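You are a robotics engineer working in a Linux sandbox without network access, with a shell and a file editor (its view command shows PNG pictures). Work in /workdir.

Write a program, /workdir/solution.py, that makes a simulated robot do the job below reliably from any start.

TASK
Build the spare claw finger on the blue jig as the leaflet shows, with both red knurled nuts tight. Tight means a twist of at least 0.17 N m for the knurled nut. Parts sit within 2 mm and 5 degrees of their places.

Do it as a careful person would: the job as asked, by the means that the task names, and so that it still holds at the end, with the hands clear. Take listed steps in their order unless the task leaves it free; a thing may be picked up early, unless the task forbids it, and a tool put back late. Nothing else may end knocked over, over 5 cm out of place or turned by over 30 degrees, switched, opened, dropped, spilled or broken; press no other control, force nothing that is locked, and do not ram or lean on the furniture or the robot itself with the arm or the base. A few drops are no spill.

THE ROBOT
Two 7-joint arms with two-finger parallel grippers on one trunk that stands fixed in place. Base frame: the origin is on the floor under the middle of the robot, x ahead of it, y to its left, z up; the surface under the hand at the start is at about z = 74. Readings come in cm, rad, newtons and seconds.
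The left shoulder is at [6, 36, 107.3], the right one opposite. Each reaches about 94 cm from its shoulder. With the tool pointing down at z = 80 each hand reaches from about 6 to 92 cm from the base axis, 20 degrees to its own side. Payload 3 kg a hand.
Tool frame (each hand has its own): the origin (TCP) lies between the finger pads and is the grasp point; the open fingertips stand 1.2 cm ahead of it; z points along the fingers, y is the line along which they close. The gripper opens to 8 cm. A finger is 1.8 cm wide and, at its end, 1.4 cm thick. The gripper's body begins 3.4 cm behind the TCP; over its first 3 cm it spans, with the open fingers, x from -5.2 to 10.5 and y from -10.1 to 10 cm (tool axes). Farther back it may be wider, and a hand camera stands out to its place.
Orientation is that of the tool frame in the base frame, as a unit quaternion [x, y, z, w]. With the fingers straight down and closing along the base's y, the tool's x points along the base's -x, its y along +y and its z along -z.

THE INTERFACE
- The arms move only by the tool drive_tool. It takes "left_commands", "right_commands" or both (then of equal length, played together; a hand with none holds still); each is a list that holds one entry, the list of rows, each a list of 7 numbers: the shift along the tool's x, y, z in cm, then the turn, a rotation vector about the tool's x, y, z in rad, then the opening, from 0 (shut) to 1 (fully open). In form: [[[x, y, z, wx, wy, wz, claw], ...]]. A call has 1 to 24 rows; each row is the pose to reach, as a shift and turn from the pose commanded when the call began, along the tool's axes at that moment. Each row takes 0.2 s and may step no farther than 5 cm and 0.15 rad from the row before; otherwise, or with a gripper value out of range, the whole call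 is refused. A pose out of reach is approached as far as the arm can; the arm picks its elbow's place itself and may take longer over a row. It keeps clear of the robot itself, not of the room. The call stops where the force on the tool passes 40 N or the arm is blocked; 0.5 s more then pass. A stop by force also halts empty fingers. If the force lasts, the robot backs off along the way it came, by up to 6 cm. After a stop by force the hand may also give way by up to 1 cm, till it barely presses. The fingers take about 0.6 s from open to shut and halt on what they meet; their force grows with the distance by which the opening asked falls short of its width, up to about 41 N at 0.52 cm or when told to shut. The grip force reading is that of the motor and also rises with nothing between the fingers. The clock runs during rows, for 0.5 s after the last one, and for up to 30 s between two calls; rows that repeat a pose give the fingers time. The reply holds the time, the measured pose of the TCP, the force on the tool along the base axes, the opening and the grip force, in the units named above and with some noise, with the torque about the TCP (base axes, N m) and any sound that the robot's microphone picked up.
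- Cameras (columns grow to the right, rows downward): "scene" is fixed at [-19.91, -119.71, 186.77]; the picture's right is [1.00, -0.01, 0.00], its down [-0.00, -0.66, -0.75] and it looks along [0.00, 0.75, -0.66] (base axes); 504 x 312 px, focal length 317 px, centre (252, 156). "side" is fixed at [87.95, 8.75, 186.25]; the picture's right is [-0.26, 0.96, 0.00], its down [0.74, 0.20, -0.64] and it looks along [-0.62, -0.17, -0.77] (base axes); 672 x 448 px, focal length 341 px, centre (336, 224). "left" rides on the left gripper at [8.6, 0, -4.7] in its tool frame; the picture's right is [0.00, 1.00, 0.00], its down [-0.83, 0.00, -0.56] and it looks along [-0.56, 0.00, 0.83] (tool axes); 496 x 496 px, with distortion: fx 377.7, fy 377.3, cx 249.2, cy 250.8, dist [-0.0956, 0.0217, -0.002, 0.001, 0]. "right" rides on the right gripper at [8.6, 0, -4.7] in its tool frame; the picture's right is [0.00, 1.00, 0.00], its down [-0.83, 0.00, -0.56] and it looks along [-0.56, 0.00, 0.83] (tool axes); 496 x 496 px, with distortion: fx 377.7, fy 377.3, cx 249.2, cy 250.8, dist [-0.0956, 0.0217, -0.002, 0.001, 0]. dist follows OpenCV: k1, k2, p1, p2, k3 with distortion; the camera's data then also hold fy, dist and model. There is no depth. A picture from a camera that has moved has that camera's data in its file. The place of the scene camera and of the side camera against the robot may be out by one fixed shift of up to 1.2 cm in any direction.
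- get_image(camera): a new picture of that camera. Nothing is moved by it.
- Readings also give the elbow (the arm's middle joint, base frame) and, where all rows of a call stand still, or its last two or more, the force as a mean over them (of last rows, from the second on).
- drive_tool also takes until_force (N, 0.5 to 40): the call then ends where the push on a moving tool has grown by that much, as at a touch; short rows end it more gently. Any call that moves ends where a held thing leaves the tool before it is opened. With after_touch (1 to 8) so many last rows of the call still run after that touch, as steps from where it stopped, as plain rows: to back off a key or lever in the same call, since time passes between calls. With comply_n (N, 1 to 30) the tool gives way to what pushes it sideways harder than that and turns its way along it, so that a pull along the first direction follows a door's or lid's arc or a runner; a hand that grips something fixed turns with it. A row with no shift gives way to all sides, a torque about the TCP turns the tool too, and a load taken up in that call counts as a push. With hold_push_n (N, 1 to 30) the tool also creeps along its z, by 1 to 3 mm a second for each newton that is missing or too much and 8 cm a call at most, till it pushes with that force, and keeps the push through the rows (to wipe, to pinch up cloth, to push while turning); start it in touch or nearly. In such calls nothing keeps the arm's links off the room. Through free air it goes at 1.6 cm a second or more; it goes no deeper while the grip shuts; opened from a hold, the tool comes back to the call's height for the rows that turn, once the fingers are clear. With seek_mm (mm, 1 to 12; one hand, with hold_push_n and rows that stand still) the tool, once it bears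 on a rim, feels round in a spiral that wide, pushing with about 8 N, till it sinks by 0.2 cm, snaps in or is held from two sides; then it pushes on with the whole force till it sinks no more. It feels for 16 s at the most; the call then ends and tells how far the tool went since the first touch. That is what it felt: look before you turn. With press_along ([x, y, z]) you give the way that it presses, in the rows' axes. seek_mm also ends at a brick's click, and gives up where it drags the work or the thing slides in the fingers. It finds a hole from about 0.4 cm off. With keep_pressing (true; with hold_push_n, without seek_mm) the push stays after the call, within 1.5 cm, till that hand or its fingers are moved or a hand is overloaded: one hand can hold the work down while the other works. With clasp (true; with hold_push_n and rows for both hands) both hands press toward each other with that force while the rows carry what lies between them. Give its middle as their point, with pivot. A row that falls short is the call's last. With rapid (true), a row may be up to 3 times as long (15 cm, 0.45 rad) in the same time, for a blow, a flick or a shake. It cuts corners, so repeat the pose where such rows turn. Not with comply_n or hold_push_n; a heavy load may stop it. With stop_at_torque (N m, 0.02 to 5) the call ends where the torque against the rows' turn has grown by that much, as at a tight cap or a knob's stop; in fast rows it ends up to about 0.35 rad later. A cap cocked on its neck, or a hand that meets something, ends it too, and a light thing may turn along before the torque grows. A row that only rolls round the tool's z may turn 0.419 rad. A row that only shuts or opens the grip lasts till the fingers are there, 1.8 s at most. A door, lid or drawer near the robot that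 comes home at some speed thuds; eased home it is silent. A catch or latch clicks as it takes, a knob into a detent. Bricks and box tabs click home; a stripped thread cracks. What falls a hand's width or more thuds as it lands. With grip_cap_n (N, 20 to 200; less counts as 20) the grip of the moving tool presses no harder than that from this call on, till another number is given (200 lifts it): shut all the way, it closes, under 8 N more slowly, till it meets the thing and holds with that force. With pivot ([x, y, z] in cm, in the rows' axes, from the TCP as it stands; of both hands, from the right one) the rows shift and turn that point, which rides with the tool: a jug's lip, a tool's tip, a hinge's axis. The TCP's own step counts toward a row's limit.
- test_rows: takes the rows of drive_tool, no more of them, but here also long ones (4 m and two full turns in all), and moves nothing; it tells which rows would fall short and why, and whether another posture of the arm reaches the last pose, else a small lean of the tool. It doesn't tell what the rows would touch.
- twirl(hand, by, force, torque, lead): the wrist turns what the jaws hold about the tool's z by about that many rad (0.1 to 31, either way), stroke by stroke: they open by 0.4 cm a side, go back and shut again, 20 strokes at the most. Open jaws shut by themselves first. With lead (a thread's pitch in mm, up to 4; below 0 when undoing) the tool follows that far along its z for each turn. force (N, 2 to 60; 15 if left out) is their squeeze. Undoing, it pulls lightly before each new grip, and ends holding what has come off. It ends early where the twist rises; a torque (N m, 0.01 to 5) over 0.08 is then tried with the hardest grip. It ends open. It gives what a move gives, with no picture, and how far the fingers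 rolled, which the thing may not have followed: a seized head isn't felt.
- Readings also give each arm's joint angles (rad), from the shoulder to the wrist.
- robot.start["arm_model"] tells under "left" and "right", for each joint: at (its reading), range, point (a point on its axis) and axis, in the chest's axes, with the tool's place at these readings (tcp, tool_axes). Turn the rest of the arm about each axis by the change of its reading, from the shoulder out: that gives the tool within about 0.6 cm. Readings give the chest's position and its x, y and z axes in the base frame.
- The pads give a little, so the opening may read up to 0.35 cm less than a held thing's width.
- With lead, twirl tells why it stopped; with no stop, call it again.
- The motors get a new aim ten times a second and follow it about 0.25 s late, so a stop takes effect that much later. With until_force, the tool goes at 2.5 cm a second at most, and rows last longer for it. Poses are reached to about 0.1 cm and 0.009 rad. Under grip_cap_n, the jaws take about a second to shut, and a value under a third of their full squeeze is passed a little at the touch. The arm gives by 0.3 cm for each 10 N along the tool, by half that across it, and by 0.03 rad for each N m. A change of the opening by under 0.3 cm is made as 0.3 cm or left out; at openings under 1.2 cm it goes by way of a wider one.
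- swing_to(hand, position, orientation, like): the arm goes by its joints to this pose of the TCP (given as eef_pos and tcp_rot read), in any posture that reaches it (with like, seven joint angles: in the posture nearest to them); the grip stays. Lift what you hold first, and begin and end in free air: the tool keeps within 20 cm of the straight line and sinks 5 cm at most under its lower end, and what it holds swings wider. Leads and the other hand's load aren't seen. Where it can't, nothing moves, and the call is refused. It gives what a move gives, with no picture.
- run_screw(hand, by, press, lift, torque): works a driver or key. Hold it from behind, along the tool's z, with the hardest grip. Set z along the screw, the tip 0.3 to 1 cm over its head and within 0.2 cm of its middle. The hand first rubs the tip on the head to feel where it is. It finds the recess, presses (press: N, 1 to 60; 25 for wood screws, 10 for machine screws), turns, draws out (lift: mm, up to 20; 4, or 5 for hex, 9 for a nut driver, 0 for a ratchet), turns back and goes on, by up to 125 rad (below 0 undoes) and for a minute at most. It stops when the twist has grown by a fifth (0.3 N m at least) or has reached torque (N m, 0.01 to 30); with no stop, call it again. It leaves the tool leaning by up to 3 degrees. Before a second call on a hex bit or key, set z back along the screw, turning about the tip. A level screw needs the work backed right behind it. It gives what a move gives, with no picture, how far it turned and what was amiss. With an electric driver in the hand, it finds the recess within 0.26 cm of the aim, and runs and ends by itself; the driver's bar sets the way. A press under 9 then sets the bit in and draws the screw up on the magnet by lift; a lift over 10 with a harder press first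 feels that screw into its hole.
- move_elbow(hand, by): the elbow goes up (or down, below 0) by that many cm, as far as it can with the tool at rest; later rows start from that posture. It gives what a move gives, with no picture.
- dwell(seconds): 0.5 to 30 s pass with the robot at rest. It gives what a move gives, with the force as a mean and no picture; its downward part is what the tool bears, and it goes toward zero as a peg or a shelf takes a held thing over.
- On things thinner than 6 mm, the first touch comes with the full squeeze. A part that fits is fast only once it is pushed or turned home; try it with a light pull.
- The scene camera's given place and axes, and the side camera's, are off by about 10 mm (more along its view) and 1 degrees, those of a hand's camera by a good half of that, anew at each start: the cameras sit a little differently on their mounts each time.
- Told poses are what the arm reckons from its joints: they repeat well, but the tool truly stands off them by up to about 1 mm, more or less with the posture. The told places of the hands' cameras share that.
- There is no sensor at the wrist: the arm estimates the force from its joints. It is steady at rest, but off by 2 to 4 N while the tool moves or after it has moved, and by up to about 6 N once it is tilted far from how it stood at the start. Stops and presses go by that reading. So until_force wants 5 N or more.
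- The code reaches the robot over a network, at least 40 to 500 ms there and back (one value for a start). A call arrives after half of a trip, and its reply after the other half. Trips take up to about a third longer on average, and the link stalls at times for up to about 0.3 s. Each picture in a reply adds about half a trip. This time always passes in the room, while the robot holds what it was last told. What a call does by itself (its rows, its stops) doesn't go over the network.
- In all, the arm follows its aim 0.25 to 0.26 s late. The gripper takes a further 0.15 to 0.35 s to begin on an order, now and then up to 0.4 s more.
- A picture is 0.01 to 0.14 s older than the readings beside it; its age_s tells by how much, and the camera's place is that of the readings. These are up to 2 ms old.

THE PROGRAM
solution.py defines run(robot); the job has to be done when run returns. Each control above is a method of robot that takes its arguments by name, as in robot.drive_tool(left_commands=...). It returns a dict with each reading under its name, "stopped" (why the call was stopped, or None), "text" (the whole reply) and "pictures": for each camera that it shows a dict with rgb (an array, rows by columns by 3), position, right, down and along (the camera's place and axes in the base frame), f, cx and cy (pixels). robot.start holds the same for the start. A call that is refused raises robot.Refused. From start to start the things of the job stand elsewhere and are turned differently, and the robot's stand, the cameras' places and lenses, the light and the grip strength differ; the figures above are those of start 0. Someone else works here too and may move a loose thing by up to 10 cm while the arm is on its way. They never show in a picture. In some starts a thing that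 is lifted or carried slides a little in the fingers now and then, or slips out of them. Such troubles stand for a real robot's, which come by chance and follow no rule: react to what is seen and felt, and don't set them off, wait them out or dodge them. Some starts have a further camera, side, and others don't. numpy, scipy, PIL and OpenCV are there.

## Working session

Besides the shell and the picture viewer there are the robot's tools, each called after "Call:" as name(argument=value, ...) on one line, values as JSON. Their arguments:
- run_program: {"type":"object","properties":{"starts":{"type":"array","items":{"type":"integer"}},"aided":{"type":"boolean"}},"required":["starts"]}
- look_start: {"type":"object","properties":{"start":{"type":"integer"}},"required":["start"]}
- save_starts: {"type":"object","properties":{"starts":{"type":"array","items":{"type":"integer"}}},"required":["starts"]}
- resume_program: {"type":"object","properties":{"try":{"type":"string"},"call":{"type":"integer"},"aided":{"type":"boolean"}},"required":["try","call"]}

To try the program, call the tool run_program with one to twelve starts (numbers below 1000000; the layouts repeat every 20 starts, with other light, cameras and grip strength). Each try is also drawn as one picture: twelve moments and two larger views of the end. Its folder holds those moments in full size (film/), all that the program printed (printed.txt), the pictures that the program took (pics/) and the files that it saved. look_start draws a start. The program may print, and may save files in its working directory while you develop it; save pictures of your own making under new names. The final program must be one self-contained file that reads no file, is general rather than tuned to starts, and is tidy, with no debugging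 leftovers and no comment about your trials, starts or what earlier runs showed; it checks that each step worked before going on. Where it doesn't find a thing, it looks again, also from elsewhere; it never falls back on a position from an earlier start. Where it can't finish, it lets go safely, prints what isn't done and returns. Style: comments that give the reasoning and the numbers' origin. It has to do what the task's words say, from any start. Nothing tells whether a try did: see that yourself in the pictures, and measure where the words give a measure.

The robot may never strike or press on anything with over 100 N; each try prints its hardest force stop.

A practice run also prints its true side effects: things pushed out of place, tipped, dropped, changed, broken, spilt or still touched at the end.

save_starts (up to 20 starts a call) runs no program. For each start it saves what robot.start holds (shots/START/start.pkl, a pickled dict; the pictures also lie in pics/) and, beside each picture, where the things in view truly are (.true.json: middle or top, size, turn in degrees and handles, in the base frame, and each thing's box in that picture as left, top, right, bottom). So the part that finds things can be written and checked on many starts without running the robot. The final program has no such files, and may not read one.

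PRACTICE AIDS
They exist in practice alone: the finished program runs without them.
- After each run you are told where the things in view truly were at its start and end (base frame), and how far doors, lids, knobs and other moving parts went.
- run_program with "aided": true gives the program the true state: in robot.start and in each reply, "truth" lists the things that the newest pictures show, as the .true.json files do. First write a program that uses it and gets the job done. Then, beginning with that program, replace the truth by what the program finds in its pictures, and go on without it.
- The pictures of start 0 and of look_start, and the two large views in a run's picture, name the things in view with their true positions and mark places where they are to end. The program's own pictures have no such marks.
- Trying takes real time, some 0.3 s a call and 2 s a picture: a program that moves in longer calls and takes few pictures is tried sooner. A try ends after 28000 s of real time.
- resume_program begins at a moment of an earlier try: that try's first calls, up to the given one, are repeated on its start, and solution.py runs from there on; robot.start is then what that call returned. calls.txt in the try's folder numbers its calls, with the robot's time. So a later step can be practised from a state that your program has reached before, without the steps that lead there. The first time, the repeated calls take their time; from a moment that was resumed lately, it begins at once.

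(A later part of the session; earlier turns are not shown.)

```bash
cd /workdir/src; cat e_parts.py f_scene.py
```

```text
# ---------------------------------------------------------------------------
# Small parts: stacks of cylinders, fitted to their outlines in several pictures
# ---------------------------------------------------------------------------
# Each piece is (from, to, radius) along the part's z, which points up once it is built in.
PIECES = {
    "bolt": [(-1.6, 1.95, 0.3), (-2.0, -1.6, 0.577)],
    "spacer": [(-1.0, 1.0, 0.61)],
    "roller": [(-1.0, 1.0, 1.1), (-1.35, 1.35, 0.3)],
    "bushing": [(-1.0, 1.0, 0.8), (-1.35, 1.35, 0.5)],
    "nut": [(-0.22, 0.73, 1.12), (-0.73, -0.22, 0.66)],
}
ANGLES = np.arange(24) * np.pi / 12
CIRCLE = np.stack([np.cos(ANGLES), np.sin(ANGLES)], 1)
HEXAGON = CIRCLE * (np.cos(np.pi / 6) / np.cos(ANGLES % (np.pi / 3) - np.pi / 6))[:, None]


def hull_points(low, high, radius, section=CIRCLE):
    return np.concatenate([lifted(section * radius, low), lifted(section * radius, high)])


def part_hulls(kind):
    return [hull_points(*piece, HEXAGON if kind == "bolt" and i else CIRCLE)
            for i, piece in enumerate(PIECES[kind])]


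def coloured_hulls(kind):
    """The convex pieces that show the part's colour, then the spots on its two ends that do not."""
    hulls = part_hulls(kind)
    if kind == "roller":
        return np.array([hulls[0], hull_points(-1.35, -1.0, 0.27), hull_points(1.0, 1.35, 0.27)]), 1
    if kind == "bolt":
        # The sides of its head mirror the table, which makes it look 1 mm higher than it is.
        return np.array(hulls) + 0.1 * UP, 2
    if kind in ("nut", "bushing"):
        end = max(piece[1] for piece in PIECES[kind])
        return np.array(hulls + [hull_points(z, z, 0.3) for z in (-end, end)]), 2
    return np.array(hulls), len(hulls)


class Patch:
    """The pixels round a part in one picture, to be compared with the outline of a pose."""

    def __init__(self, view, kind, centre, reach, scene, samples=26):
        self.view, (self.hulls, self.solid) = view, coloured_hulls(kind)
        scale = view.focal[0] / max(local(view.pose, centre)[2], 3)
        self.step = max(1.0, reach * scale / samples)
        ticks = np.arange(-reach * scale, reach * scale, self.step)
        offsets = np.stack(np.meshgrid(ticks, ticks), -1).reshape(-1, 2)
        pixels = view.project(centre) + offsets[np.linalg.norm(offsets, axis=1) < reach * scale]
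        pixels = pixels[(sample(view["clear"], pixels, 0) > 0.99) & ~np.isnan(sample(view[kind], pixels))]
        if scene and len(pixels):
            pixels = pixels[(sample(view[kind], pixels) > 0.5) | ~scene.hides(view, pixels, centre)]
        self.seen = sample(view[kind], pixels)
        self.extent = (pixels @ CIRCLE.T).T.astype(np.float32)
        self.scale = scale
        # Metal mirrors the wood in places, so colour that is missing inside its outline counts less.
        self.shown = {"bolt": 0.45, "bushing": 0.7}.get(kind, 1)

    def distance(self, pose):
        """How far, in pixels, each pixel lies outside the coloured part at this pose."""
        support = (self.view.project(placed(pose, self.hulls)) @ CIRCLE.T).max(1).astype(np.float32)
        outside = (self.extent - support[:self.solid, :, None]).max(1).min(0)
        if len(support) > self.solid:
            facing = local(pose, self.view.pose[0])[2]
            if abs(facing) > 1.5:
                spot = support[self.solid + int(facing > 0)]
                outside = np.maximum(outside, -(self.extent - spot[:, None]).max(0))
        return outside

    def drawn(self, pose, blur=0, swell=0):
        soft = max(blur * self.scale, 0.7 * self.step, 0.8)
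        return 0.5 - 0.5 * np.tanh((self.distance(pose) - np.tanh(swell)) / soft)

    def gaps(self, pose, blur, swell):
        gaps = self.drawn(pose, blur, swell) - self.seen
        return np.where(gaps > 0, self.shown * gaps, gaps)


def agreement(patches, pose, swell=0):
    """Overlap of drawn and seen outlines over their union, counted to 8 mm round the part."""
    both = either = 0
    for patch in patches:
        near = patch.distance(pose) < 0.8 * patch.scale
        drawn, seen = patch.drawn(pose, 0, swell)[near], patch.seen[near]
        both, either = both + np.minimum(drawn, seen).sum(), either + np.maximum(drawn, seen).sum()
    return float(both / (either + 20))


def shifted(pose, step, frame):
    """The pose after a shift and a turn that are given in the axes `frame`."""
    return pose[0] + frame @ step[:3], turn(frame @ step[3:6]) @ pose[1]


def fit_outline(patches, pose, spread, blurs, frame=np.eye(3)):
    """(agreement, pose) for the pose near the given one that suits the patches best.

    Coarse blurs come first. A blurred camera swells or shrinks all outlines by
    up to a pixel; that is fitted too, or it would be taken for a tilt.
    """
    x, spread = np.zeros(7), np.r_[spread, 0.1]
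    for blur in blurs:
        def gaps(x):
            moved = shifted(pose, x, frame)
            return np.concatenate([patch.gaps(moved, blur, x[6]) for patch in patches])

        x = solve(gaps, spread, [0.8], x)
    return agreement(patches, shifted(pose, x, frame), x[6]), shifted(pose, x, frame)


def pointing(axis):
    """A rotation whose z is the axis: the shortest swing from straight up."""
    swing = np.cross(UP, axis)
    size = np.linalg.norm(swing)
    return turn((swing / size if size > 1e-6 else np.array([1.0, 0, 0])) * np.arctan2(size, axis[2]))


def first_axes(kind):
    """Directions to start a fit from. Only bolts and nuts have two different ends."""
    leaning = [np.r_[np.sin(0.8) * d, np.cos(0.8)] for d in CIRCLE[::6]]
    lying = [np.r_[d, 0] for d in CIRCLE[::3]]
    if kind == "bolt":
        return [UP] + lying
    return [UP] + leaning + (lying[::2] + [-UP] if kind == "nut" else lying[:4])


def fit_part(kind, views, centre, scene):
    """(score, pose) of the part near `centre`: the agreement, less where it could not rest so."""
    corners = np.concatenate(part_hulls(kind))
    size = np.linalg.norm(corners, axis=1).max()

    def ranked(patches, poses, blurs):
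        fits = [fit_outline(patches, pose, [0.7, 0.7, 0.7, 0.4, 0.4, 0.4], blurs) for pose in poses]
        return sorted(((score * scene.bears(placed(pose, corners)), pose) for score, pose in fits),
                      key=lambda found: -found[0])

    rough = ranked([Patch(view, kind, centre, size + 1.3, scene, 14) for view in views],
                   [(centre, pointing(axis)) for axis in first_axes(kind)], [0.25, 0.15, 0.08, 0.05])
    if rough[0][0] < 0.2:
        return rough[0]
    return ranked([Patch(view, kind, rough[0][1][0], size + 0.9, scene) for view in views],
                  [pose for _, pose in rough[:3]], [0.05, 0, 0, 0])[0]


def refine_part(kind, views, centre, scene):
    """As fit_part, for close views. What leans by under 10 degrees stands upright, since it would not stay so."""
    score, pose = fit_part(kind, views, centre, scene)
    if pose[1][2, 2] > np.cos(np.radians(10)):
        patches = [Patch(view, kind, pose[0], 2.6, scene, 45) for view in views]
        spins = (0, 0.35, 0.7) if kind == "bolt" else (0,)
        pose = max((fit_outline(patches, (pose[0], yawed(spin)), [0.3, 0.3, 0.3, 1e-4, 1e-4, 0.4], [0] * 5)
                    for spin in spins), key=lambda found: found[0])[1]
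        afloat = pose[0][2] + min(piece[0] for piece in PIECES[kind]) - scene.at(pose[0])
        if abs(afloat) < 0.2:
            pose = pose[0] - UP * afloat, pose[1]
    return score, pose


# ---------------------------------------------------------------------------
# The table as a map of heights
# ---------------------------------------------------------------------------
class Scene:
    """How high things stand on the table, in cells of 1 mm."""
    CELL, CORNER, SHAPE = 0.1, np.array([20, -60]), (750, 1300)

    def __init__(self, jig, board=None, clutter=None):
        self.height = np.full(self.SHAPE, TABLE, np.float32)
        if clutter is not None:
            self.height += clutter
        self.add(placed(jig, lifted(JIG_BLUE, JIG_TOP + 0.06)))
        for post, radius in zip((*SOCKETS, ROLLER_POST, BUSHING_POST), (1.0, 1.0, 0.8, 0.8)):
            self.add(placed(jig, lifted(post + radius * CIRCLE, POST_TOP)))
        if board is not None:
            self.add(placed(board, lifted(BOARD, BOARD_TOP)))
            for block in BLOCKS:
                self.add(placed(board, lifted(block, BLOCK_TOP)))
            for peg in PEGS:
                self.add(placed(board, lifted(peg + 0.3 * CIRCLE, PEG_TOP)))

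    def add(self, points, convex=True):
        """Raise the map under these points, to the highest of them."""
        cells = ((points[:, :2] - self.CORNER) / self.CELL)[:, ::-1].round().astype(np.int32)
        under = np.zeros(self.height.shape, np.uint8)
        cv2.fillPoly(under, [cv2.convexHull(cells) if convex else cells], 1)
        np.maximum(self.height, points[:, 2].max(), out=self.height, where=under > 0)
        self.grown = {}

    def at(self, points, margin=0.0):
        """The greatest height within `margin` of each point; the least, for a margin below 0."""
        if margin not in self.grown:
            size = 2 * round(abs(margin) / self.CELL) + 1
            disc = cv2.getStructuringElement(cv2.MORPH_ELLIPSE if size < 20 else cv2.MORPH_RECT, (size, size))
            self.grown[margin] = (cv2.dilate if margin > 0 else cv2.erode)(self.height, disc)
        cells = np.clip(((points[..., :2] - self.CORNER) / self.CELL + 0.5).astype(int), 0,
                        np.array(self.height.shape) - 1)
        return self.grown[margin][cells[..., 0], cells[..., 1]]

    def room(self, points, margin):
        """How far the points could sink before one comes within `margin` of something's side or top."""
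        return (points[..., 2] - self.at(points, margin)).min(-1)

    def bears(self, corners):
        """1 if a part with these corners rests on something, less if it is sunk in it, afloat or in the clutter."""
        misfit = max(-self.room(corners, -0.3), self.room(corners, 0.3), 0.2) - 0.2
        return float(self.at(corners.mean(0), 3.0) < TABLE + 9) / (1 + (misfit / 0.7) ** 2)

    def hides(self, view, pixels, centre):
        """Which of these pixels show something that stands before a part at `centre`."""
        hidden, eye, rays = np.zeros(len(pixels), bool), view.pose[0], view.rays(pixels)
        for z in self.at(centre) + np.arange(0.2, 2.6, 0.35):
            points = eye + rays * ((z - eye[2]) / np.minimum(rays[:, 2:], -0.02))
            hidden |= (self.at(points) > z) & ((points - centre)[:, :2] @ (eye - centre)[:2] > 0)
        return hidden


class Clutter:
    """What stands behind the work, such as the leaflet.

    That is whatever is over 4 cm wide and is not wood in any picture. Only its
    foot is seen for sure, so it is taken to rise steeply from there.
    """

    def __init__(self):
        ticks = [corner + np.arange(0, size * Scene.CELL, 0.5) for corner, size in zip(Scene.CORNER, Scene.SHAPE)]
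        self.grid = lifted(np.stack(np.meshgrid(*ticks, indexing="ij"), -1), TABLE)
        self.foreign, self.seen, self.heights = 0, 1e-3, None

    def note(self, views, jig):
        foreign, seen = summed(views, "foreign", self.grid)
        self.foreign, self.seen = self.foreign + foreign, self.seen + seen
        behind = (self.grid[..., 0] > jig[0][0] + 7) & (abs(self.grid[..., 1] - jig[0][1]) < 45)
        foot = cv2.morphologyEx(np.uint8((self.foreign / self.seen > 0.8) & behind), cv2.MORPH_CLOSE, np.ones((3, 3)))
        foot = cv2.morphologyEx(foot, cv2.MORPH_OPEN, cv2.getStructuringElement(cv2.MORPH_ELLIPSE, (9, 9)))
        # Behind its foot it hides the table, so it may go on there.
        foot = cv2.dilate(np.maximum.accumulate(foot, 0), np.ones((3, 3)))
        rise = np.minimum(foot * 1.0 + 1.5 * cv2.distanceTransform(foot, cv2.DIST_L2, 3), 30)
        self.heights = cv2.resize(rise.astype(np.float32), Scene.SHAPE[::-1])


def likely_places(views, kind, middle, half, top, scene):
    """Places, best first, at which all pictures show a small spot of the part's colour."""
    ticks = np.arange(-half, half, 0.35)
    grid = np.stack(np.meshgrid(ticks + middle[0], ticks + middle[1], np.arange(TABLE + 0.5, top, 0.6),
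                                indexing="ij"), -1).reshape(len(ticks), -1, 3)
    total, count = 0, 0
    for view in views:
        scale = view.focal[0] / np.linalg.norm(view.on_plane([view.centre], TABLE)[0] - view.pose[0])
        colour = np.nan_to_num(view[kind]) * view["clear"]
        spots = cv2.GaussianBlur(colour, (0, 0), 0.5 * scale) - 1.5 * cv2.GaussianBlur(colour, (0, 0), 1.8 * scale)
        pixels = view.project(grid)
        seen = sample(view["clear"], pixels, 0)
        total, count = total + seen * np.sqrt(np.clip(sample(spots, pixels), 0, 0.3)), count + seen
    score = total / (count + 0.5) * (count > 1.5) * (grid[..., 2] > scene.at(grid) + 0.1)
    score *= scene.at(grid, 3.0) < TABLE + 9
    strong = score > 0.14
    grid, score = grid[strong], score[strong]
    while len(score) and score.max() > 0:
        best = grid[score.argmax()]
        yield best
        score[np.linalg.norm((grid - best) * (1, 1, 0.3), axis=1) < 1.6] = 0


# The least agreement that counts as a find. Steel mirrors the wood, so a bolt shows only in part.
ENOUGH = {"nut": 0.6, "roller": 0.6, "bushing": 0.55, "spacer": 0.55, "bolt": 0.4}


def find_parts(views, wanted, middle, half, scene, known=()):
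    """Up to wanted[kind] loose parts of each kind, as (kind, pose), none of them where a `known` one is.

    The clearest colours come first, since a roller may also pass for a bushing.
    """
    parts = list(known)

    def free(centre):
        return all(np.linalg.norm(centre - pose[0]) > 1.1 for _, pose in parts)

    for kind in filter(wanted.get, ENOUGH):
        places, fits = filter(free, likely_places(views, kind, middle, half, TABLE + 4.2, scene)), []
        for _, centre in zip(range(2 * wanted[kind] + 4), places):
            if all(np.linalg.norm(centre - pose[0]) > 1.8 or score < ENOUGH[kind] for score, pose in fits):
                fits.append(fit_part(kind, views, centre, scene))
            if sum(score > ENOUGH[kind] + 0.2 for score, _ in fits) >= wanted[kind]:
                break
        most = len(parts) + wanted[kind]
        for score, pose in sorted(fits, key=lambda found: -found[0]):
            if score > ENOUGH[kind] and free(pose[0]) and len(parts) < most:
                parts.append((kind, pose))
    return parts[len(known):]
```

```bash
cd /workdir/src; cat g_arm.py h_grip.py
```

```text
# ---------------------------------------------------------------------------
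# The arms
# ---------------------------------------------------------------------------
CRUISE = TABLE + 7.6  # on its way nothing of a hand is lower: a nut on a bolt's tip stands 7.3 high
TOUCH = 6  # N; the force estimate is off by up to 4 N


class Setback(Exception):
    """Something did not go as planned; the step is to be tried again."""


def lattice(xs, ys, zs):
    return np.stack(np.meshgrid(xs, ys, zs), -1).reshape(-1, 3)


# Points on the gripper's body, the box behind it, the camera's stalk and the wrist, 3 mm too big.
BODY = np.concatenate([
    lattice(np.linspace(-2.3, 2.3, 7), np.linspace(-10.4, 10.4, 28), [-3.2]),
    lattice([-3, 3], np.linspace(-10.4, 10.4, 12), [-6, -9]),
    lattice(np.linspace(-5.5, -2.9, 4), np.linspace(-1.9, 1.9, 6), [-4.4]),
    lattice([-5.5], np.linspace(-1.9, 1.9, 6), np.linspace(-5, -9, 6)),
    lattice(np.linspace(3, 9.6, 10), np.linspace(-2.5, 2.5, 8), [-3.2]),
    lattice([10.8], np.linspace(-2.5, 2.5, 8), [-5, -7, -9]),
    *(lifted(CIRCLE[::2] * radius, z) for radius, z in ((5.5, -11), (6, -15), (9, -21), (9, -28)))])


def hand_points(opening, width=None):
    """Points on the hand, in the tool frame; with `width`, on all that the fingers pass in shutting to it."""
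    inner = (opening if width is None else width) / 2
    levels = ((1.2, 0.55, 1.4), (0.85, 0.9, 1.4), (0.3, 0.9, 1.5), (-0.3, 0.9, 1.7),
              (-1.0, 1.0, 1.95), (-1.8, 1.05, 2.3), (-2.6, 1.05, 2.7))  # z, half width, thickness
    return np.concatenate([BODY] + [
        lattice(np.linspace(-half, half, 5), side * np.linspace(inner, opening / 2 + thick, 6), [z])
        for side in (-1, 1) for z, half, thick in levels])


def upright_tool(yaw, pitch=0.0):
    """Fingers down, turned by yaw (0: the camera toward the robot), then pitched about the line of closing."""
    return yawed(yaw) @ DOWN @ turn([0, pitch, 0])


def backed(pose, by):
    return pose[0] - pose[1][:, 2] * by, pose[1]


def raised(pose, by):
    return pose[0] + UP * by, pose[1]


def wrapped(angle, period=2 * np.pi):
    return (angle + period / 2) % period - period / 2


class Arm:
    def __init__(self, robot, side):
        self.robot, self.side, self.sign = robot, side, 1 if side == "left" else -1
        self.shoulder = np.array([6, 36 * self.sign, 107.3])
        self.read(robot.start)
        self.opening = self.width
        self.mount = np.zeros(6)  # how the camera sits off its told place
        self.bias = None  # how far off the other arm this one reckons places near the jig
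        self.kind = self.held = self.held_width = None  # what it holds; that thing's pose in the tool frame and width

    def read(self, reply):
        self.pose = (np.array(reply[self.side + "_eef_pos"], float),
                     Rotation.from_quat(reply[self.side + "_tcp_rot"]).as_matrix())
        self.width = reply[self.side + "_width"]
        self.force = np.array(reply[self.side + "_contact_force"], float)
        return reply

    def look(self):
        return View(self.robot.get_image(camera=self.side)["pictures"][self.side], self.mount, self.width)

    def drive(self, steps, **options):
        rows = [[*map(float, step), self.opening / 8] for step in steps]
        return self.read(self.robot.drive_tool(**{self.side + "_commands": [rows]}, **options))

    def set_fingers(self, opening, **options):
        self.opening = float(np.clip(opening, 0, 8))
        self.drive([np.zeros(6)], **options)

    def let_go(self, by=1.0):
        self.set_fingers(self.width + by)
        self.kind = self.held = None

    def points(self):
        """Points on the hand and on what it holds, in the tool frame."""
        if self.kind is None:
            return hand_points(max(self.opening, self.width))
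        return np.concatenate([hand_points(self.width), placed(self.held, corners_of(self.kind))])

    def middle_yaw(self, position):
        """The yaw at which the last joint is in the middle of its range of +-2.87 rad."""
        x, y, _ = position - self.shoulder
        return np.arctan2(y, x) - self.sign * np.pi / 4

    def angles(self, pose):
        """The pose as position, lean and yaw. Moving these evenly never winds the wrist past its end."""
        lean = pointing(-pose[1][:, 2])
        middle = self.middle_yaw(pose[0])
        yaw = middle + wrapped(turn_vector(lean.T @ pose[1] @ DOWN)[2] - middle)
        return np.r_[pose[0], turn_vector(lean)[:2], yaw]

    def allows(self, pose):
        """The wrist must not be wound up, and the elbow folds too far if the wrist is within 26 cm of the shoulder."""
        return (abs(self.angles(pose)[5] - self.middle_yaw(pose[0])) < 2.6
                and np.linalg.norm((backed(pose, 21)[0] - self.shoulder)[:2]) > 26.5)

    def path(self, stops, stride=4.0):
        """Poses, one a row, from the present one through the stops. Corners are held for a row."""
        poses, here = [], self.angles(self.pose)
        for there in map(self.angles, stops):
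            way = there - here
            count = int(max(np.linalg.norm(way[:3]) / stride, np.linalg.norm(way[3:]) / 0.115)) + 1
            poses += poses[-1:]
            poses += [(a[:3], turn([*a[3:5], 0]) @ upright_tool(a[5])) for a in np.linspace(here, there, count + 1)[1:]]
            here = there
        return poses

    def steps(self, poses):
        """The poses as shifts and turns from the present one; turns count on past half a circle."""
        steps = [np.zeros(6)]
        for position, axes in poses:
            short = turn_vector(self.pose[1].T @ axes)
            steps.append(np.r_[local(self.pose, position), min(
                short, short - 2 * np.pi * unit(short), key=lambda v: np.linalg.norm(v - steps[-1][3:]))])
        return steps[1:]

    def off(self, pose):
        return np.linalg.norm(pose[0] - self.pose[0]), np.linalg.norm(turn_vector(self.pose[1].T @ pose[1]))

    def reaches(self, stops):
        steps = self.steps(self.path(stops))
        rows = [[*map(float, steps[i]), self.opening / 8] for i in np.linspace(0, len(steps) - 1, 20).astype(int)]
        try:
            return "would fall short" not in self.robot.test_rows(**{self.side + "_commands": [rows]})["text"]
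        except self.robot.Refused:
            return False

    def follow(self, stops, stride=4.0, **options):
        """Go through the stops; False if the arm was stopped or fell short."""
        poses = self.path(stops, stride)
        for first in range(0, len(poses), 24):
            reply = self.drive(self.steps(poses[first:first + 24]), **options)
            distance, angle = self.off(poses[first:first + 24][-1])
            if "out of reach" in reply["text"]:
                # Later rows count from the aim that it has not reached, so that is taken back within reach.
                inward = unit((np.array([55, 0, 0]) - self.pose[0]) * (1, 1, 0))
                self.drive([np.r_[4.5 * inward @ self.pose[1], 0, 0, 0]])
                return False
            if reply["stopped"] or distance > 0.7 or angle > 0.03:
                return False
        return True

    def go(self, *stops, stride=4.0):
        if not self.follow(stops, stride):
            raise Setback(f"the {self.side} hand did not get where it was sent")

    def settle(self, pose):
        """Go to a pose near by as exactly as the arm can: to about 0.6 mm and 7 mrad."""
        for _ in range(3):
            distance, angle = self.off(pose)
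            if distance < 0.075 and angle < 0.008:
                break
            self.go(pose, stride=1.5)

    def feel(self, pose, stride=0.15):
        """Go slowly toward the pose and stop at a touch. Returns how far the tool is from it then."""
        self.follow([pose], stride, until_force=TOUCH)
        return self.off(pose)[0]

    def aloft(self, pose, floor=CRUISE):
        return raised(pose, max(0, floor - placed(pose, self.points())[:, 2].min()))

    def route(self, goal, scene, *further):
        """Stops that lead up, across and down to the goal, clear of all things and within reach, or None.

        The arm must also be able to go on from there through the poses `further`.
        """
        points, tests = self.points(), 0
        for extra, back in ((0, 0), (2.5, 0), (2.5, 6), (0, -5), (6, 12)):
            ends = [self.aloft(pose, CRUISE + extra) for pose in (self.pose, goal)]
            # The clutter stands behind the work, so a detour leads toward the robot; one round the shoulder leads away.
            stops = ends[:1] + [(at - (back, 0, 0), axes) for at, axes in ends if back] + ends[1:]
            stops = [pose for pose in stops if max(self.off(pose)) > 0.02 or pose is stops[-1]]
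            lift = len(self.path(ends[:1]))
            if self.allows(goal) and tests < 4 and (scene is None or all(
                    scene.room(placed(pose, points), 0.35) > 0.2 for pose in self.path(stops)[lift::2])):
                stops += [goal] * bool(goal[0][2] < stops[-1][0][2] - 0.02)
                if self.reaches(stops + list(further)):
                    return stops
                tests += 1
        return None

    def travel(self, goal, scene):
        stops = self.route(goal, scene)
        if stops is None:
            raise Setback(f"the {self.side} hand has no clear way")
        self.go(*stops)


def viewpoint(target, yaw, distance, pitch=0.0):
    """The tool pose from which the target is in the middle of the picture."""
    axes = upright_tool(yaw, pitch)
    return np.asarray(target) - axes @ (CAMERA_AT + CAMERA_AXES[:, 2] * distance), axes


# ---------------------------------------------------------------------------
# Choosing a grip
# ---------------------------------------------------------------------------
# The line of closing always crosses the part's axis. A grip's pitch is the angle by which
# the part's top is turned from the palm toward the side without the camera.
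WIDTH = {"bolt": 0.6, "spacer": 1.3, "roller": 2.2, "bushing": 1.6, "nut": 2.3, "plate": 1.9}
# How far a part may lean as it is let go and still come to stand, from its foot's size and its height.
MAY_LEAN = {"bolt": 8, "spacer": 15, "roller": 36, "bushing": 8, "nut": 30}
# What is done with the part next, and the cost of that.
BUILD, STAND, PASS, SHIFT = "build it in", "stand it up", "pass it over", "lay it in the open"
COST = {BUILD: 0, STAND: 3, PASS: 5, SHIFT: 10}
Grip = namedtuple("Grip", "tool width opening top then")


def corners_of(kind):
    if kind == "plate":
        return np.concatenate([lifted(PLATE, 0), rim(PLATE, -PLATE_THICK, 0.7)[0]])
    return np.concatenate(part_hulls(kind))


def pitch_of(held):
    """0 for a part that is held by its ends, so that the hand stays upright."""
    x, y, z = held[1][:, 2]
    return np.arctan2(-x, -z) if abs(y) < 0.7 else 0.0


def holds(kind, standing):
    """Ways to hold a part: (pitch in degrees, the held point on its axis, that point's z in the tool, next, cost)."""
    lean = MAY_LEAN[kind]
    # From above, the fingertips have to end over the part's foot; a deeper grip is the firmer one.
    points = {"bolt": (1.05,), "nut": (0.35, 0.6, 0.85)}.get(kind, (0.15, 0.5, 0.9))
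    for pitch in (0, 10, -10, 20, -20, 30, -30, 40, -40, 50, -50, -60, -70):
        # The hand can lean 22 degrees toward its camera and 40 away from it before it meets the table.
        if -40 - lean <= pitch <= 22 + lean:
            exact = kind in ("bolt", "nut")
            then = BUILD if (standing and pitch == 0 if exact else abs(pitch) <= 20) else STAND
            for rank, point in enumerate(points):
                yield pitch, point, 0.45, then, 0.8 * rank + abs(pitch) / 30
    for rank, z in enumerate((0.45, 0.6, 0.75, 0.9)):
        if kind == "nut":
            for pitch in (180, 165, 195, 150, 135, 120):
                yield pitch, 0.25, z, PASS, 0.5 * rank + abs(pitch - 180) / 60
        else:
            # From the side, the top has to stick out far enough for the other hand.
            for extra, point in enumerate((-0.7, -0.35) if kind == "bolt" else (-1.1,)):
                for pitch in (90, 102):
                    yield pitch, point, z, PASS, 0.5 * rank + extra + (pitch - 90) / 20
        for point in {"bolt": (0, 0.7, 1.4, 2.0), "nut": (0.25,)}.get(kind, (0, 0.6, -0.6, 1.1)):
            for pitch in (90, -90, 65, -65, 115, -115):
                yield pitch, point, z, SHIFT, 0.5 * rank + abs(abs(pitch) - 90) / 30


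def ways_to_grip(kind, pose):
    """All grips, whatever is in their way, as (cost, tool pose, width, the part's top, what is done next)."""
    centre, axis = pose[0], pose[1][:, 2]
    for top in (axis,) if kind in ("bolt", "nut") else (axis, -axis):
        frames = [pointing(top) @ yawed(np.arctan2(top[1], top[0]) + roll) for roll in ANGLES]
        for pitch, point, z, then, cost in holds(kind, axis[2] > 0.999):
            held_so = upright_tool(0, -np.radians(pitch))
            for axes in (frame @ held_so for frame in frames):
                yield COST[then] + cost, (centre + top * point - axes[:, 2] * z, axes), WIDTH[kind], top, then
    # What lies in a groove too narrow for the fingers can be lifted out by its ends.
    length = np.ptp(corners_of(kind)[:, 2])
    for side, roll, (rank, z) in product((1, -1), ANGLES, enumerate((0.45, 0.75, 1.0))):
        axes = pointing(side * axis) @ yawed(roll) @ turn([np.pi / 2, 0, 0])
        yield COST[SHIFT] + 2 + rank, (centre - axes[:, 2] * z, axes), length, axis, SHIFT


def grips(arm, kind, pose, scene):
    """The grips that keep clear of everything, best first."""
    found, clouds = [], {}
    for cost, tool, width, top, then in ways_to_grip(kind, pose):
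        axes = tool[1]
        if axes[2, 2] > -0.7:
            continue
        # Leaning costs, sideways most; so does a long turn of the wrist to the yaw of building in.
        cost += 2 * (1 + axes[2, 2]) + 3 * abs(axes[2, 1]) + 0.15 * (1 - axes[0, 0])
        for gap, narrow in ((1.3, 0), (0.9, 0.5), (0.6, 1.5)):
            if (width, gap) not in clouds:
                clouds[width, gap] = hand_points(width + gap, width)
            points = placed(tool, clouds[width, gap])
            for margin, tight in ((0.6, 0), (0.35, 0.7), (0.2, 2), (0.1, 5)):
                room = scene.room(points, margin)
                if room > 0.07:
                    found.append((cost + narrow + tight + 3 * max(0, 0.25 - room), clouds[width, gap],
                                  Grip(tool, width, width + gap, top, then)))
                    break
    for _, cloud, grip in sorted(found, key=lambda entry: entry[0]):
        if arm.allows(grip.tool) and all(scene.room(placed(backed(grip.tool, by), cloud), 0.2) > 0.1 for by in (1, 2.2, 3.5)):
            yield grip


def tool_for(held, centre, yaw, lean=0.0):
    """The tool pose that puts the held part's middle at `centre`, upright but for `lean`."""
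    pitch = pitch_of(held)
    axes = upright_tool(yaw, -pitch + np.sign(pitch) * lean)
    return centre - axes @ held[0], axes
```

```bash
cd /workdir/src; sed -n 1,330p i_job.py
```

```text
# ---------------------------------------------------------------------------
# The job
# ---------------------------------------------------------------------------
# The leaflet's steps: each part with its place over the jig's frame (a plate: its upper face).
STEPS = ([("bolt", (*socket, 4.0)) for socket in SOCKETS] + [("plate", (0, 0, 2.8))]
         + [("spacer", (*socket, 3.8)) for socket in SOCKETS]
         + [("roller", (*ROLLER_POST, 3.8)), ("bushing", (*BUSHING_POST, 3.8)), ("plate", (0, 0, 5.2))]
         + [("nut", (*socket, 5.95)) for socket in SOCKETS])
BOLT_TIP = 6.0
SEATED = 0.2  # sockets are 0.4 deep and pins 0.35 long, so what has missed its hole stops higher than this
NUT_TRAVEL = 0.55  # from its first touch on the tip to the plate
PITCH = 0.1  # of the M6 thread
STROKE = 4.5  # of the wrist, which has 5.7 rad
PROOF = 0.22  # N m: the 0.17 asked for, and a reserve for the noise of the reading
PATIENCE = 16  # rounds without a further step done
RAILS_TOP = TABLE + 2.1
PLATE_GRIP = np.array([1.26, -0.6, -0.05])  # on the plate's bar, near its centre of mass
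# Where the small parts and the plates lie, from the jig.
PARTS_AREA, PLATES_AREA = np.array([-2.0, -26, 0]), np.array([-3.0, 27, 0])


class Job:
    def __init__(self, robot):
        self.robot = robot
        self.left, self.right = Arm(robot, "left"), Arm(robot, "right")
        self.jig = self.board = None
        self.clutter = Clutter()
        self.loose, self.plates = [], []  # where parts were seen last
        self.rests = []  # where plates lay on their rails
        self.done = set()  # numbers of the finished steps
        self.doubt = False  # whether something may have happened to what is built

    # -- what is where ------------------------------------------------------
    def seat(self, step, arm=None):
        """The pose that a step's part is to have, as that arm reckons it."""
        return placed(self.jig, STEPS[step][1]) + (arm.bias if arm else 0), self.jig[1]

    def built(self):
        return [(STEPS[step][0], self.seat(step)) for step in sorted(self.done)]

    def scene(self, without=None, small_parts=True):
        """The heights of all that is known, but for one loose part."""
        if self.jig is None:
            return None
        scene = Scene(self.jig, self.board, self.clutter.heights)
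        for part in self.built() + self.loose + [("plate", pose) for pose in self.plates]:
            kind, pose = part
            if kind == "plate":
                scene.add(placed(pose, lifted(PLATE, 0)), convex=False)
            elif small_parts and part is not without:
                for hull in part_hulls(kind):
                    scene.add(placed(pose, hull))
        return scene

    def ground(self):
        """The heights of what a loose part may rest on."""
        return self.scene(small_parts=False)

    def park(self, arm):
        middle = self.jig[0][1] if self.jig else 0
        goal = np.array([42, middle + arm.sign * 40, TABLE + 24]), upright_tool(-arm.sign * np.pi / 2)
        if arm.off(goal)[0] > 3:
            arm.travel(goal, self.scene())

    def use(self, arm):
        """Get the other arm out of this one's way."""
        self.park(self.left if arm is self.right else self.right)
        return arm

    def views_from(self, arm, poses):
        """A picture from each of the poses that the arm can get to."""
        views, scene = [], self.scene()
        arm.opening = 8.0
        for pose in poses:
            route = arm.route(pose, scene)
            if route:
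                arm.go(*route)
                views.append(arm.look())
        return views

    def find_the_jig(self):
        arm = self.use(self.left)
        for y in (5, 30, -15):
            for view in self.views_from(arm, [viewpoint((58, y, TABLE), 0, 42, -0.15)]):
                jig = find_jig(view, np.array([58, y, TABLE]), 30, np.radians(np.arange(0, 360, 3)))
                if jig:
                    self.jig = jig
                    self.clutter.note([view], jig)
                    return
        raise Setback("the jig is not to be seen")

    def calibrate(self, arm):
        """Measure the camera's mount and the jig from four sides, at different leans and distances."""
        self.use(arm)
        aims = ((0, 0, 25, (0, 0)), (50, 0, 22, (0, 0)), (-70, 0.35, 24, (0, 3)), (-130, 0, 22, (0, -3)))
        views = self.views_from(arm, [viewpoint(self.jig[0] + (*aside, 1), arm.sign * np.radians(yaw), distance, pitch)
                                      for yaw, pitch, distance, aside in aims])
        found = calibrate(views, self.jig)
        if found is None:
            raise Setback("the jig's edges could not be measured")
        arm.mount, jig = found
        if arm is self.right:
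            self.left.bias = self.jig[0] - jig[0]
        self.jig, arm.bias = jig, np.zeros(3)
        for view in views:
            view.pose = nudged(view.told, arm.mount)
        self.clutter.note(views, jig)

    def follow_jig(self, arm, views):
        """The jig lies loose, so a push may slide it. A shift within the error of measuring counts by a third."""
        before = self.jig[0] + arm.bias, self.jig[1]
        now = track_jig(views, before, covered=len(self.done) > 1)
        if now is None:
            self.doubt = True
            raise Setback("the jig is no longer where it was")
        step = np.r_[local(before, now[0]), turn_vector(before[1].T @ now[1])]
        slid = np.linalg.norm(placed(now, lifted(SOCKETS, 0)) - placed(before, lifted(SOCKETS, 0)), axis=1).max() > 0.13
        trace_log("jig", step[:2], np.degrees(step[5]), slid)
        self.jig = nudged(self.jig, step * (1 if slid else 0.3))

    def survey(self, kind):
        """Look for all small parts that are still to be built in: round their board first, then further."""
        arm, self.loose = self.use(self.right), []
        posts = [("post", (placed(self.jig, (*post, 1.8)), None)) for post in (*SOCKETS, ROLLER_POST, BUSHING_POST)]
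        for area in (PARTS_AREA, (-7, -3, 0), PARTS_AREA + (-8, -10, 0), PARTS_AREA + (6, -6, 0), (-5, 18, 0)):
            middle = self.jig[0] + area
            views = self.views_from(arm, [viewpoint(middle, np.radians(yaw), distance, pitch) for yaw, distance, pitch
                                          in ((110, 31, -0.1), (50, 34, 0.45), (0, 32, 0.1), (-55, 32, 0.1))])
            if len(views) < 2:
                continue
            if area is PARTS_AREA:
                self.clutter.note(views, self.jig)
                self.board = find_board(views, middle) or self.board
            wanted = Counter(name for step, (name, _) in enumerate(STEPS) if step not in self.done)
            wanted.subtract(name for name, _ in self.loose)
            self.loose += find_parts(views, wanted, middle, 22, self.ground(), self.built() + self.loose + posts)
            trace_log("survey", *(f"{name} {pose[0]}" for name, pose in self.loose))
            if any(name == kind for name, _ in self.loose):
                return
        raise Setback(f"no {kind} is to be seen")

    def close_views(self, centre, count=3):
        """Pictures of a spot from about 17 cm, slanting by 45 degrees and from different sides."""
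        arm, scene = self.right, self.scene()
        arm.opening = 8.0
        # Near its shoulder the arm reaches only with the wrist leaning outward.
        outward = (centre - arm.shoulder) * (1, 1, 0)
        lean = turn(np.cross(UP, unit(outward)) * np.clip((31 - np.linalg.norm(outward)) / 20, 0, 0.4))

        def spot(yaw):
            axes = lean @ upright_tool(yaw)
            return arm.aloft((centre + 3.3 * axes[:, 0], axes))

        def allowed(pose):
            return arm.allows(pose) and scene.room(placed(pose, arm.points()), 0.6) > 0.3

        now = arm.angles(arm.pose)[5]
        fans = [np.radians(last - 80 * np.arange(count)) for last in range(180, 20, -30)]
        fan = max(fans, key=lambda yaws: sum(allowed(spot(yaw)) for yaw in yaws))
        views = self.views_from(arm, filter(allowed, map(spot, fan if abs(fan[0] - now) < abs(fan[-1] - now) else fan[::-1])))
        if not views:
            self.loose = []
            raise Setback("the hand cannot get near enough to look")
        return views

    def locate(self, kind):
        """A loose part of this kind as it lies now, with its close views."""
        self.use(self.right)
        if not any(name == kind for name, _ in self.loose):
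            self.survey(kind)
        # What lies on or before the jig comes first; else what stands highest, as it would be in the way.
        part = max((part for part in self.loose if part[0] == kind),
                   key=lambda part: part[1][0][2] + 10 * (abs(part[1][0][1] - self.jig[0][1]) < 10))
        views = self.close_views(part[1][0])
        self.loose = [other for other in self.loose if other is not part]
        if self.board:
            share, board = fit_board(views, self.board, (5, 2))
            self.board = board if share > 0.35 else self.board
        score, pose = refine_part(kind, views, part[1][0], self.ground())
        trace_log("locate", kind, score, pose, views=views)
        if score < ENOUGH[kind]:
            self.loose = []
            raise Setback(f"the {kind} is no longer where it was")
        self.loose.append((kind, pose))
        return self.loose[-1], views

    def sits(self, step, arm):
        """Whether a step's part is in its place, by two close pictures."""
        kind = STEPS[step][0]
        if kind == "plate":
            views = self.views_from(arm, [viewpoint(self.seat(step)[0], arm.sign * np.radians(yaw), 21) for yaw in (-90, -20)])
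        else:
            self.loose.append((kind, self.seat(step)))
            views = self.close_views(self.seat(step)[0], 2)
            self.loose.pop()
        self.follow_jig(arm, views)
        seat = self.seat(step, arm)
        if kind == "plate":
            score, pose = fit_plate(views, seat, reaches=(8, 4, 2))
        else:
            patches = [Patch(view, kind, seat[0], 2.6, None, 40) for view in views]
            score, pose = fit_outline(patches, seat, [0.1, 0.1, 0.1, 0.05, 0.05, 0.01], [0.1, 0.05, 0, 0, 0])
        lean = np.degrees(np.arccos(min(1, pose[1][2, 2])))
        trace_log("sits", kind, score, pose[0] - seat[0], lean, views=views, seat=seat)
        return bool(score > 0.45 and np.linalg.norm(pose[0] - seat[0]) < 0.25 and lean < (1.5 if kind == "plate" else 7))

    # -- taking and holding -------------------------------------------------
    def close_on(self, arm, kind, pose, width):
        """Shut the fingers on a part that has this pose and is this wide between them."""
        arm.set_fingers(0, grip_cap_n=32)
        arm.kind, arm.held, arm.held_width = kind, (local(arm.pose, pose[0]), arm.pose[1].T @ pose[1]), width
        self.check_hold(arm)
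        if kind != "plate":
            # The pads have pushed the part to their middle and squared it.
            axis = arm.held[1][:, 2]
            square = turn(np.cross(axis, unit(axis * ((0, 1, 0) if abs(axis[1]) > 0.7 else (1, 0, 1)))))
            arm.held = arm.held[0] * (1, 0, 1), square @ arm.held[1]

    def check_hold(self, arm):
        """The pads give, so the opening reads up to 0.35 less than the part's width."""
        if not -0.4 < arm.width - arm.held_width < 0.3:
            self.loose = []
            raise Setback(f"the {arm.side} hand does not hold the {arm.kind} (opening {arm.width:.2f} cm)")

    def pick(self, kind):
        """Take a loose part with the right hand. Returns what is to be done with it."""
        part, views = self.locate(kind)
        arm, pose = self.right, part[1]
        scene, ground = self.scene(), self.ground()
        for _, grip in zip(range(25), grips(arm, kind, pose, self.scene(without=part))):
            arm.opening = grip.opening
            route = arm.route(backed(grip.tool, 3.5), scene, grip.tool)
            if route:
                break
        else:
            self.loose = []
            raise Setback(f"the fingers cannot get at the {kind}")
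        trace_log("grip", grip.then, grip.opening, grip.tool)
        arm.go(*route)
        # A last look shows whether the part is still there, and is the most exact one.
        patches = [Patch(view, kind, pose[0], 2.6, ground, 40) for view in views + [arm.look()]]
        rise, swing = (1e-3, 1e-4) if pose[1][2, 2] > 0.999 else (0.2, 0.1)
        _, now = fit_outline(patches, pose, [0.2, 0.2, rise, swing, swing, 0.2], [0] * 4)
        trace_log("last look", agreement(patches[-1:], now), now[0] - pose[0])
        if agreement(patches[-1:], now) < 0.7 * ENOUGH[kind]:
            self.loose = []
            raise Setback(f"the {kind} has been moved")
        tool = grip.tool[0] + (now[0] - pose[0]) * (1, 1, 0), grip.tool[1]
        arm.settle(backed(tool, 3.0))
        short = arm.feel(tool, 0.25)
        if short > 0.35:
            self.loose = []
            raise Setback(f"the fingers met something {short:.1f} cm before the {kind}")
        if np.linalg.norm((arm.pose[0] - tool[0])[:2]) > 0.1:
            arm.settle((np.r_[tool[0][:2], arm.pose[0][2]], tool[1]))
        trace_log("at grip", short, arm.pose[0] - tool[0])
        self.loose = [other for other in self.loose if other is not part]
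        if grip.top @ now[1][:, 2] < 0:
            now = now[0], now[1] @ DOWN
        self.close_on(arm, kind, now, grip.width)
        arm.go(raised(arm.pose, 1.5), stride=0.5)
        return grip.then

    def inspect(self, arm):
        """See whether the held part has slid or swung in the fingers.

        One picture tells little about the distance from the camera. So the pose
        known at the grip is given up only for a clearly better fit.
        """
        self.check_hold(arm)
        view = arm.look()
        pose = placed(view.tool, arm.held[0]), view.tool[1] @ arm.held[1]
        if arm.kind == "plate":
            score, now = fit_plate([view], pose, (0.2, 0.4, 0.1, 0.03, 0.01, 0.02), (30, 15, 8, 4, 2))
            fits = [(score, now)]
        else:
            patches, blurs = [Patch(view, arm.kind, pose[0], 2.9, None, 60)], [0.15, 0.08, 0.04, 0, 0, 0]
            fits = [fit_outline(patches, pose, spread, blurs, view.tool[1]) for spread in (
                [1e-5] * 6, [1e-5, 1e-5, 0.2, 1e-5, 1e-5, 1e-5], [0.05, 1e-5, 0.2, 1e-5, 0.1, 1e-5])]
            score, now = max(((score - 0.03 * rank, pose) for rank, (score, pose) in enumerate(fits)), key=lambda fit: fit[0])
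        held = local(view.tool, now[0]), view.tool[1].T @ now[1]
        trace_log("inspect", arm.kind, np.array([fit[0] for fit in fits]), arm.held[0], held[0] - arm.held[0], np.degrees(turn_vector(held[1] @ arm.held[1].T)), view=view, held=arm.held)
        if score > 0.3:
            arm.held = held
        return view

    def put_down(self, arm):
        """Set the held part on a free spot before the jig: upright if the hand can lean that far, else flat."""
        kind, scene = arm.kind, self.scene()
        scene.add(placed(self.jig, lifted(box(-25, 15, 13, 45), 2.6)))  # the plates' board
        spots = self.jig[0] + lattice([-12, -15], [-2, 2, -6, 5], [0])
        spot = min(spots, key=lambda spot: [round(float(scene.at(spot, margin)), 1) for margin in (3.5, 5.5)])

        def lowered(yaw, lean):
            tool = tool_for(arm.held, spot, yaw, lean)
            return raised(tool, TABLE - placed(tool, arm.points())[:, 2].min())

        def sound(tool):
            """The fingers have room to open, and the part is at most 3 mm over the table."""
            return (scene.room(placed(raised(tool, 0.2), hand_points(arm.width + 1.2, arm.width)), 0.35) > 0.1
                    and placed(tool, placed(arm.held, corners_of(kind)))[:, 2].min() < TABLE + 0.3)

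        leans = [*np.radians(np.arange(0, MAY_LEAN[kind] + 1, 5)), np.pi / 2, abs(pitch_of(arm.held))]
        for lean, yaw in product(leans, -arm.sign * np.radians([180, 135, 90, 45, 0])):
            tool = lowered(yaw, lean)
            route = sound(tool) and arm.route(arm.aloft(tool), scene, tool)
            if route:
                arm.go(*route)
                self.inspect(arm)
                tool = lowered(yaw, lean)
                break
        else:
            tool = lowered(-arm.sign * np.pi / 2, abs(pitch_of(arm.held)))
            arm.travel(arm.aloft(tool), scene)
        arm.go(raised(tool, 1.0), stride=2)
        arm.feel(raised(tool, -0.5), 0.1)
        trace_log("put down", np.degrees([lean, yaw]), arm.pose[0] - tool[0])
        self.loose.append((kind, (placed(arm.pose, arm.held[0]), arm.pose[1] @ arm.held[1])))
        arm.let_go(1.2)
        arm.go(backed(arm.pose, 3), stride=1)

    def hand_over(self):
        """Pass the part to the left hand, which takes it by its top."""
        giver, taker, kind, scene = self.right, self.left, self.right.kind, self.scene()
        # Both hands lean alike. On a nut the fingers cross, since its knurl has room for no two pads in line.
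        lean = max(pitch_of(giver.held) % (2 * np.pi), np.pi / 2) / 2
        giver.travel(giver.aloft((np.array([44, self.jig[0][1] - 4, TABLE]), turn([lean, 0, 0]) @ upright_tool(np.pi / 2)),
                                 CRUISE + 1), scene)
```

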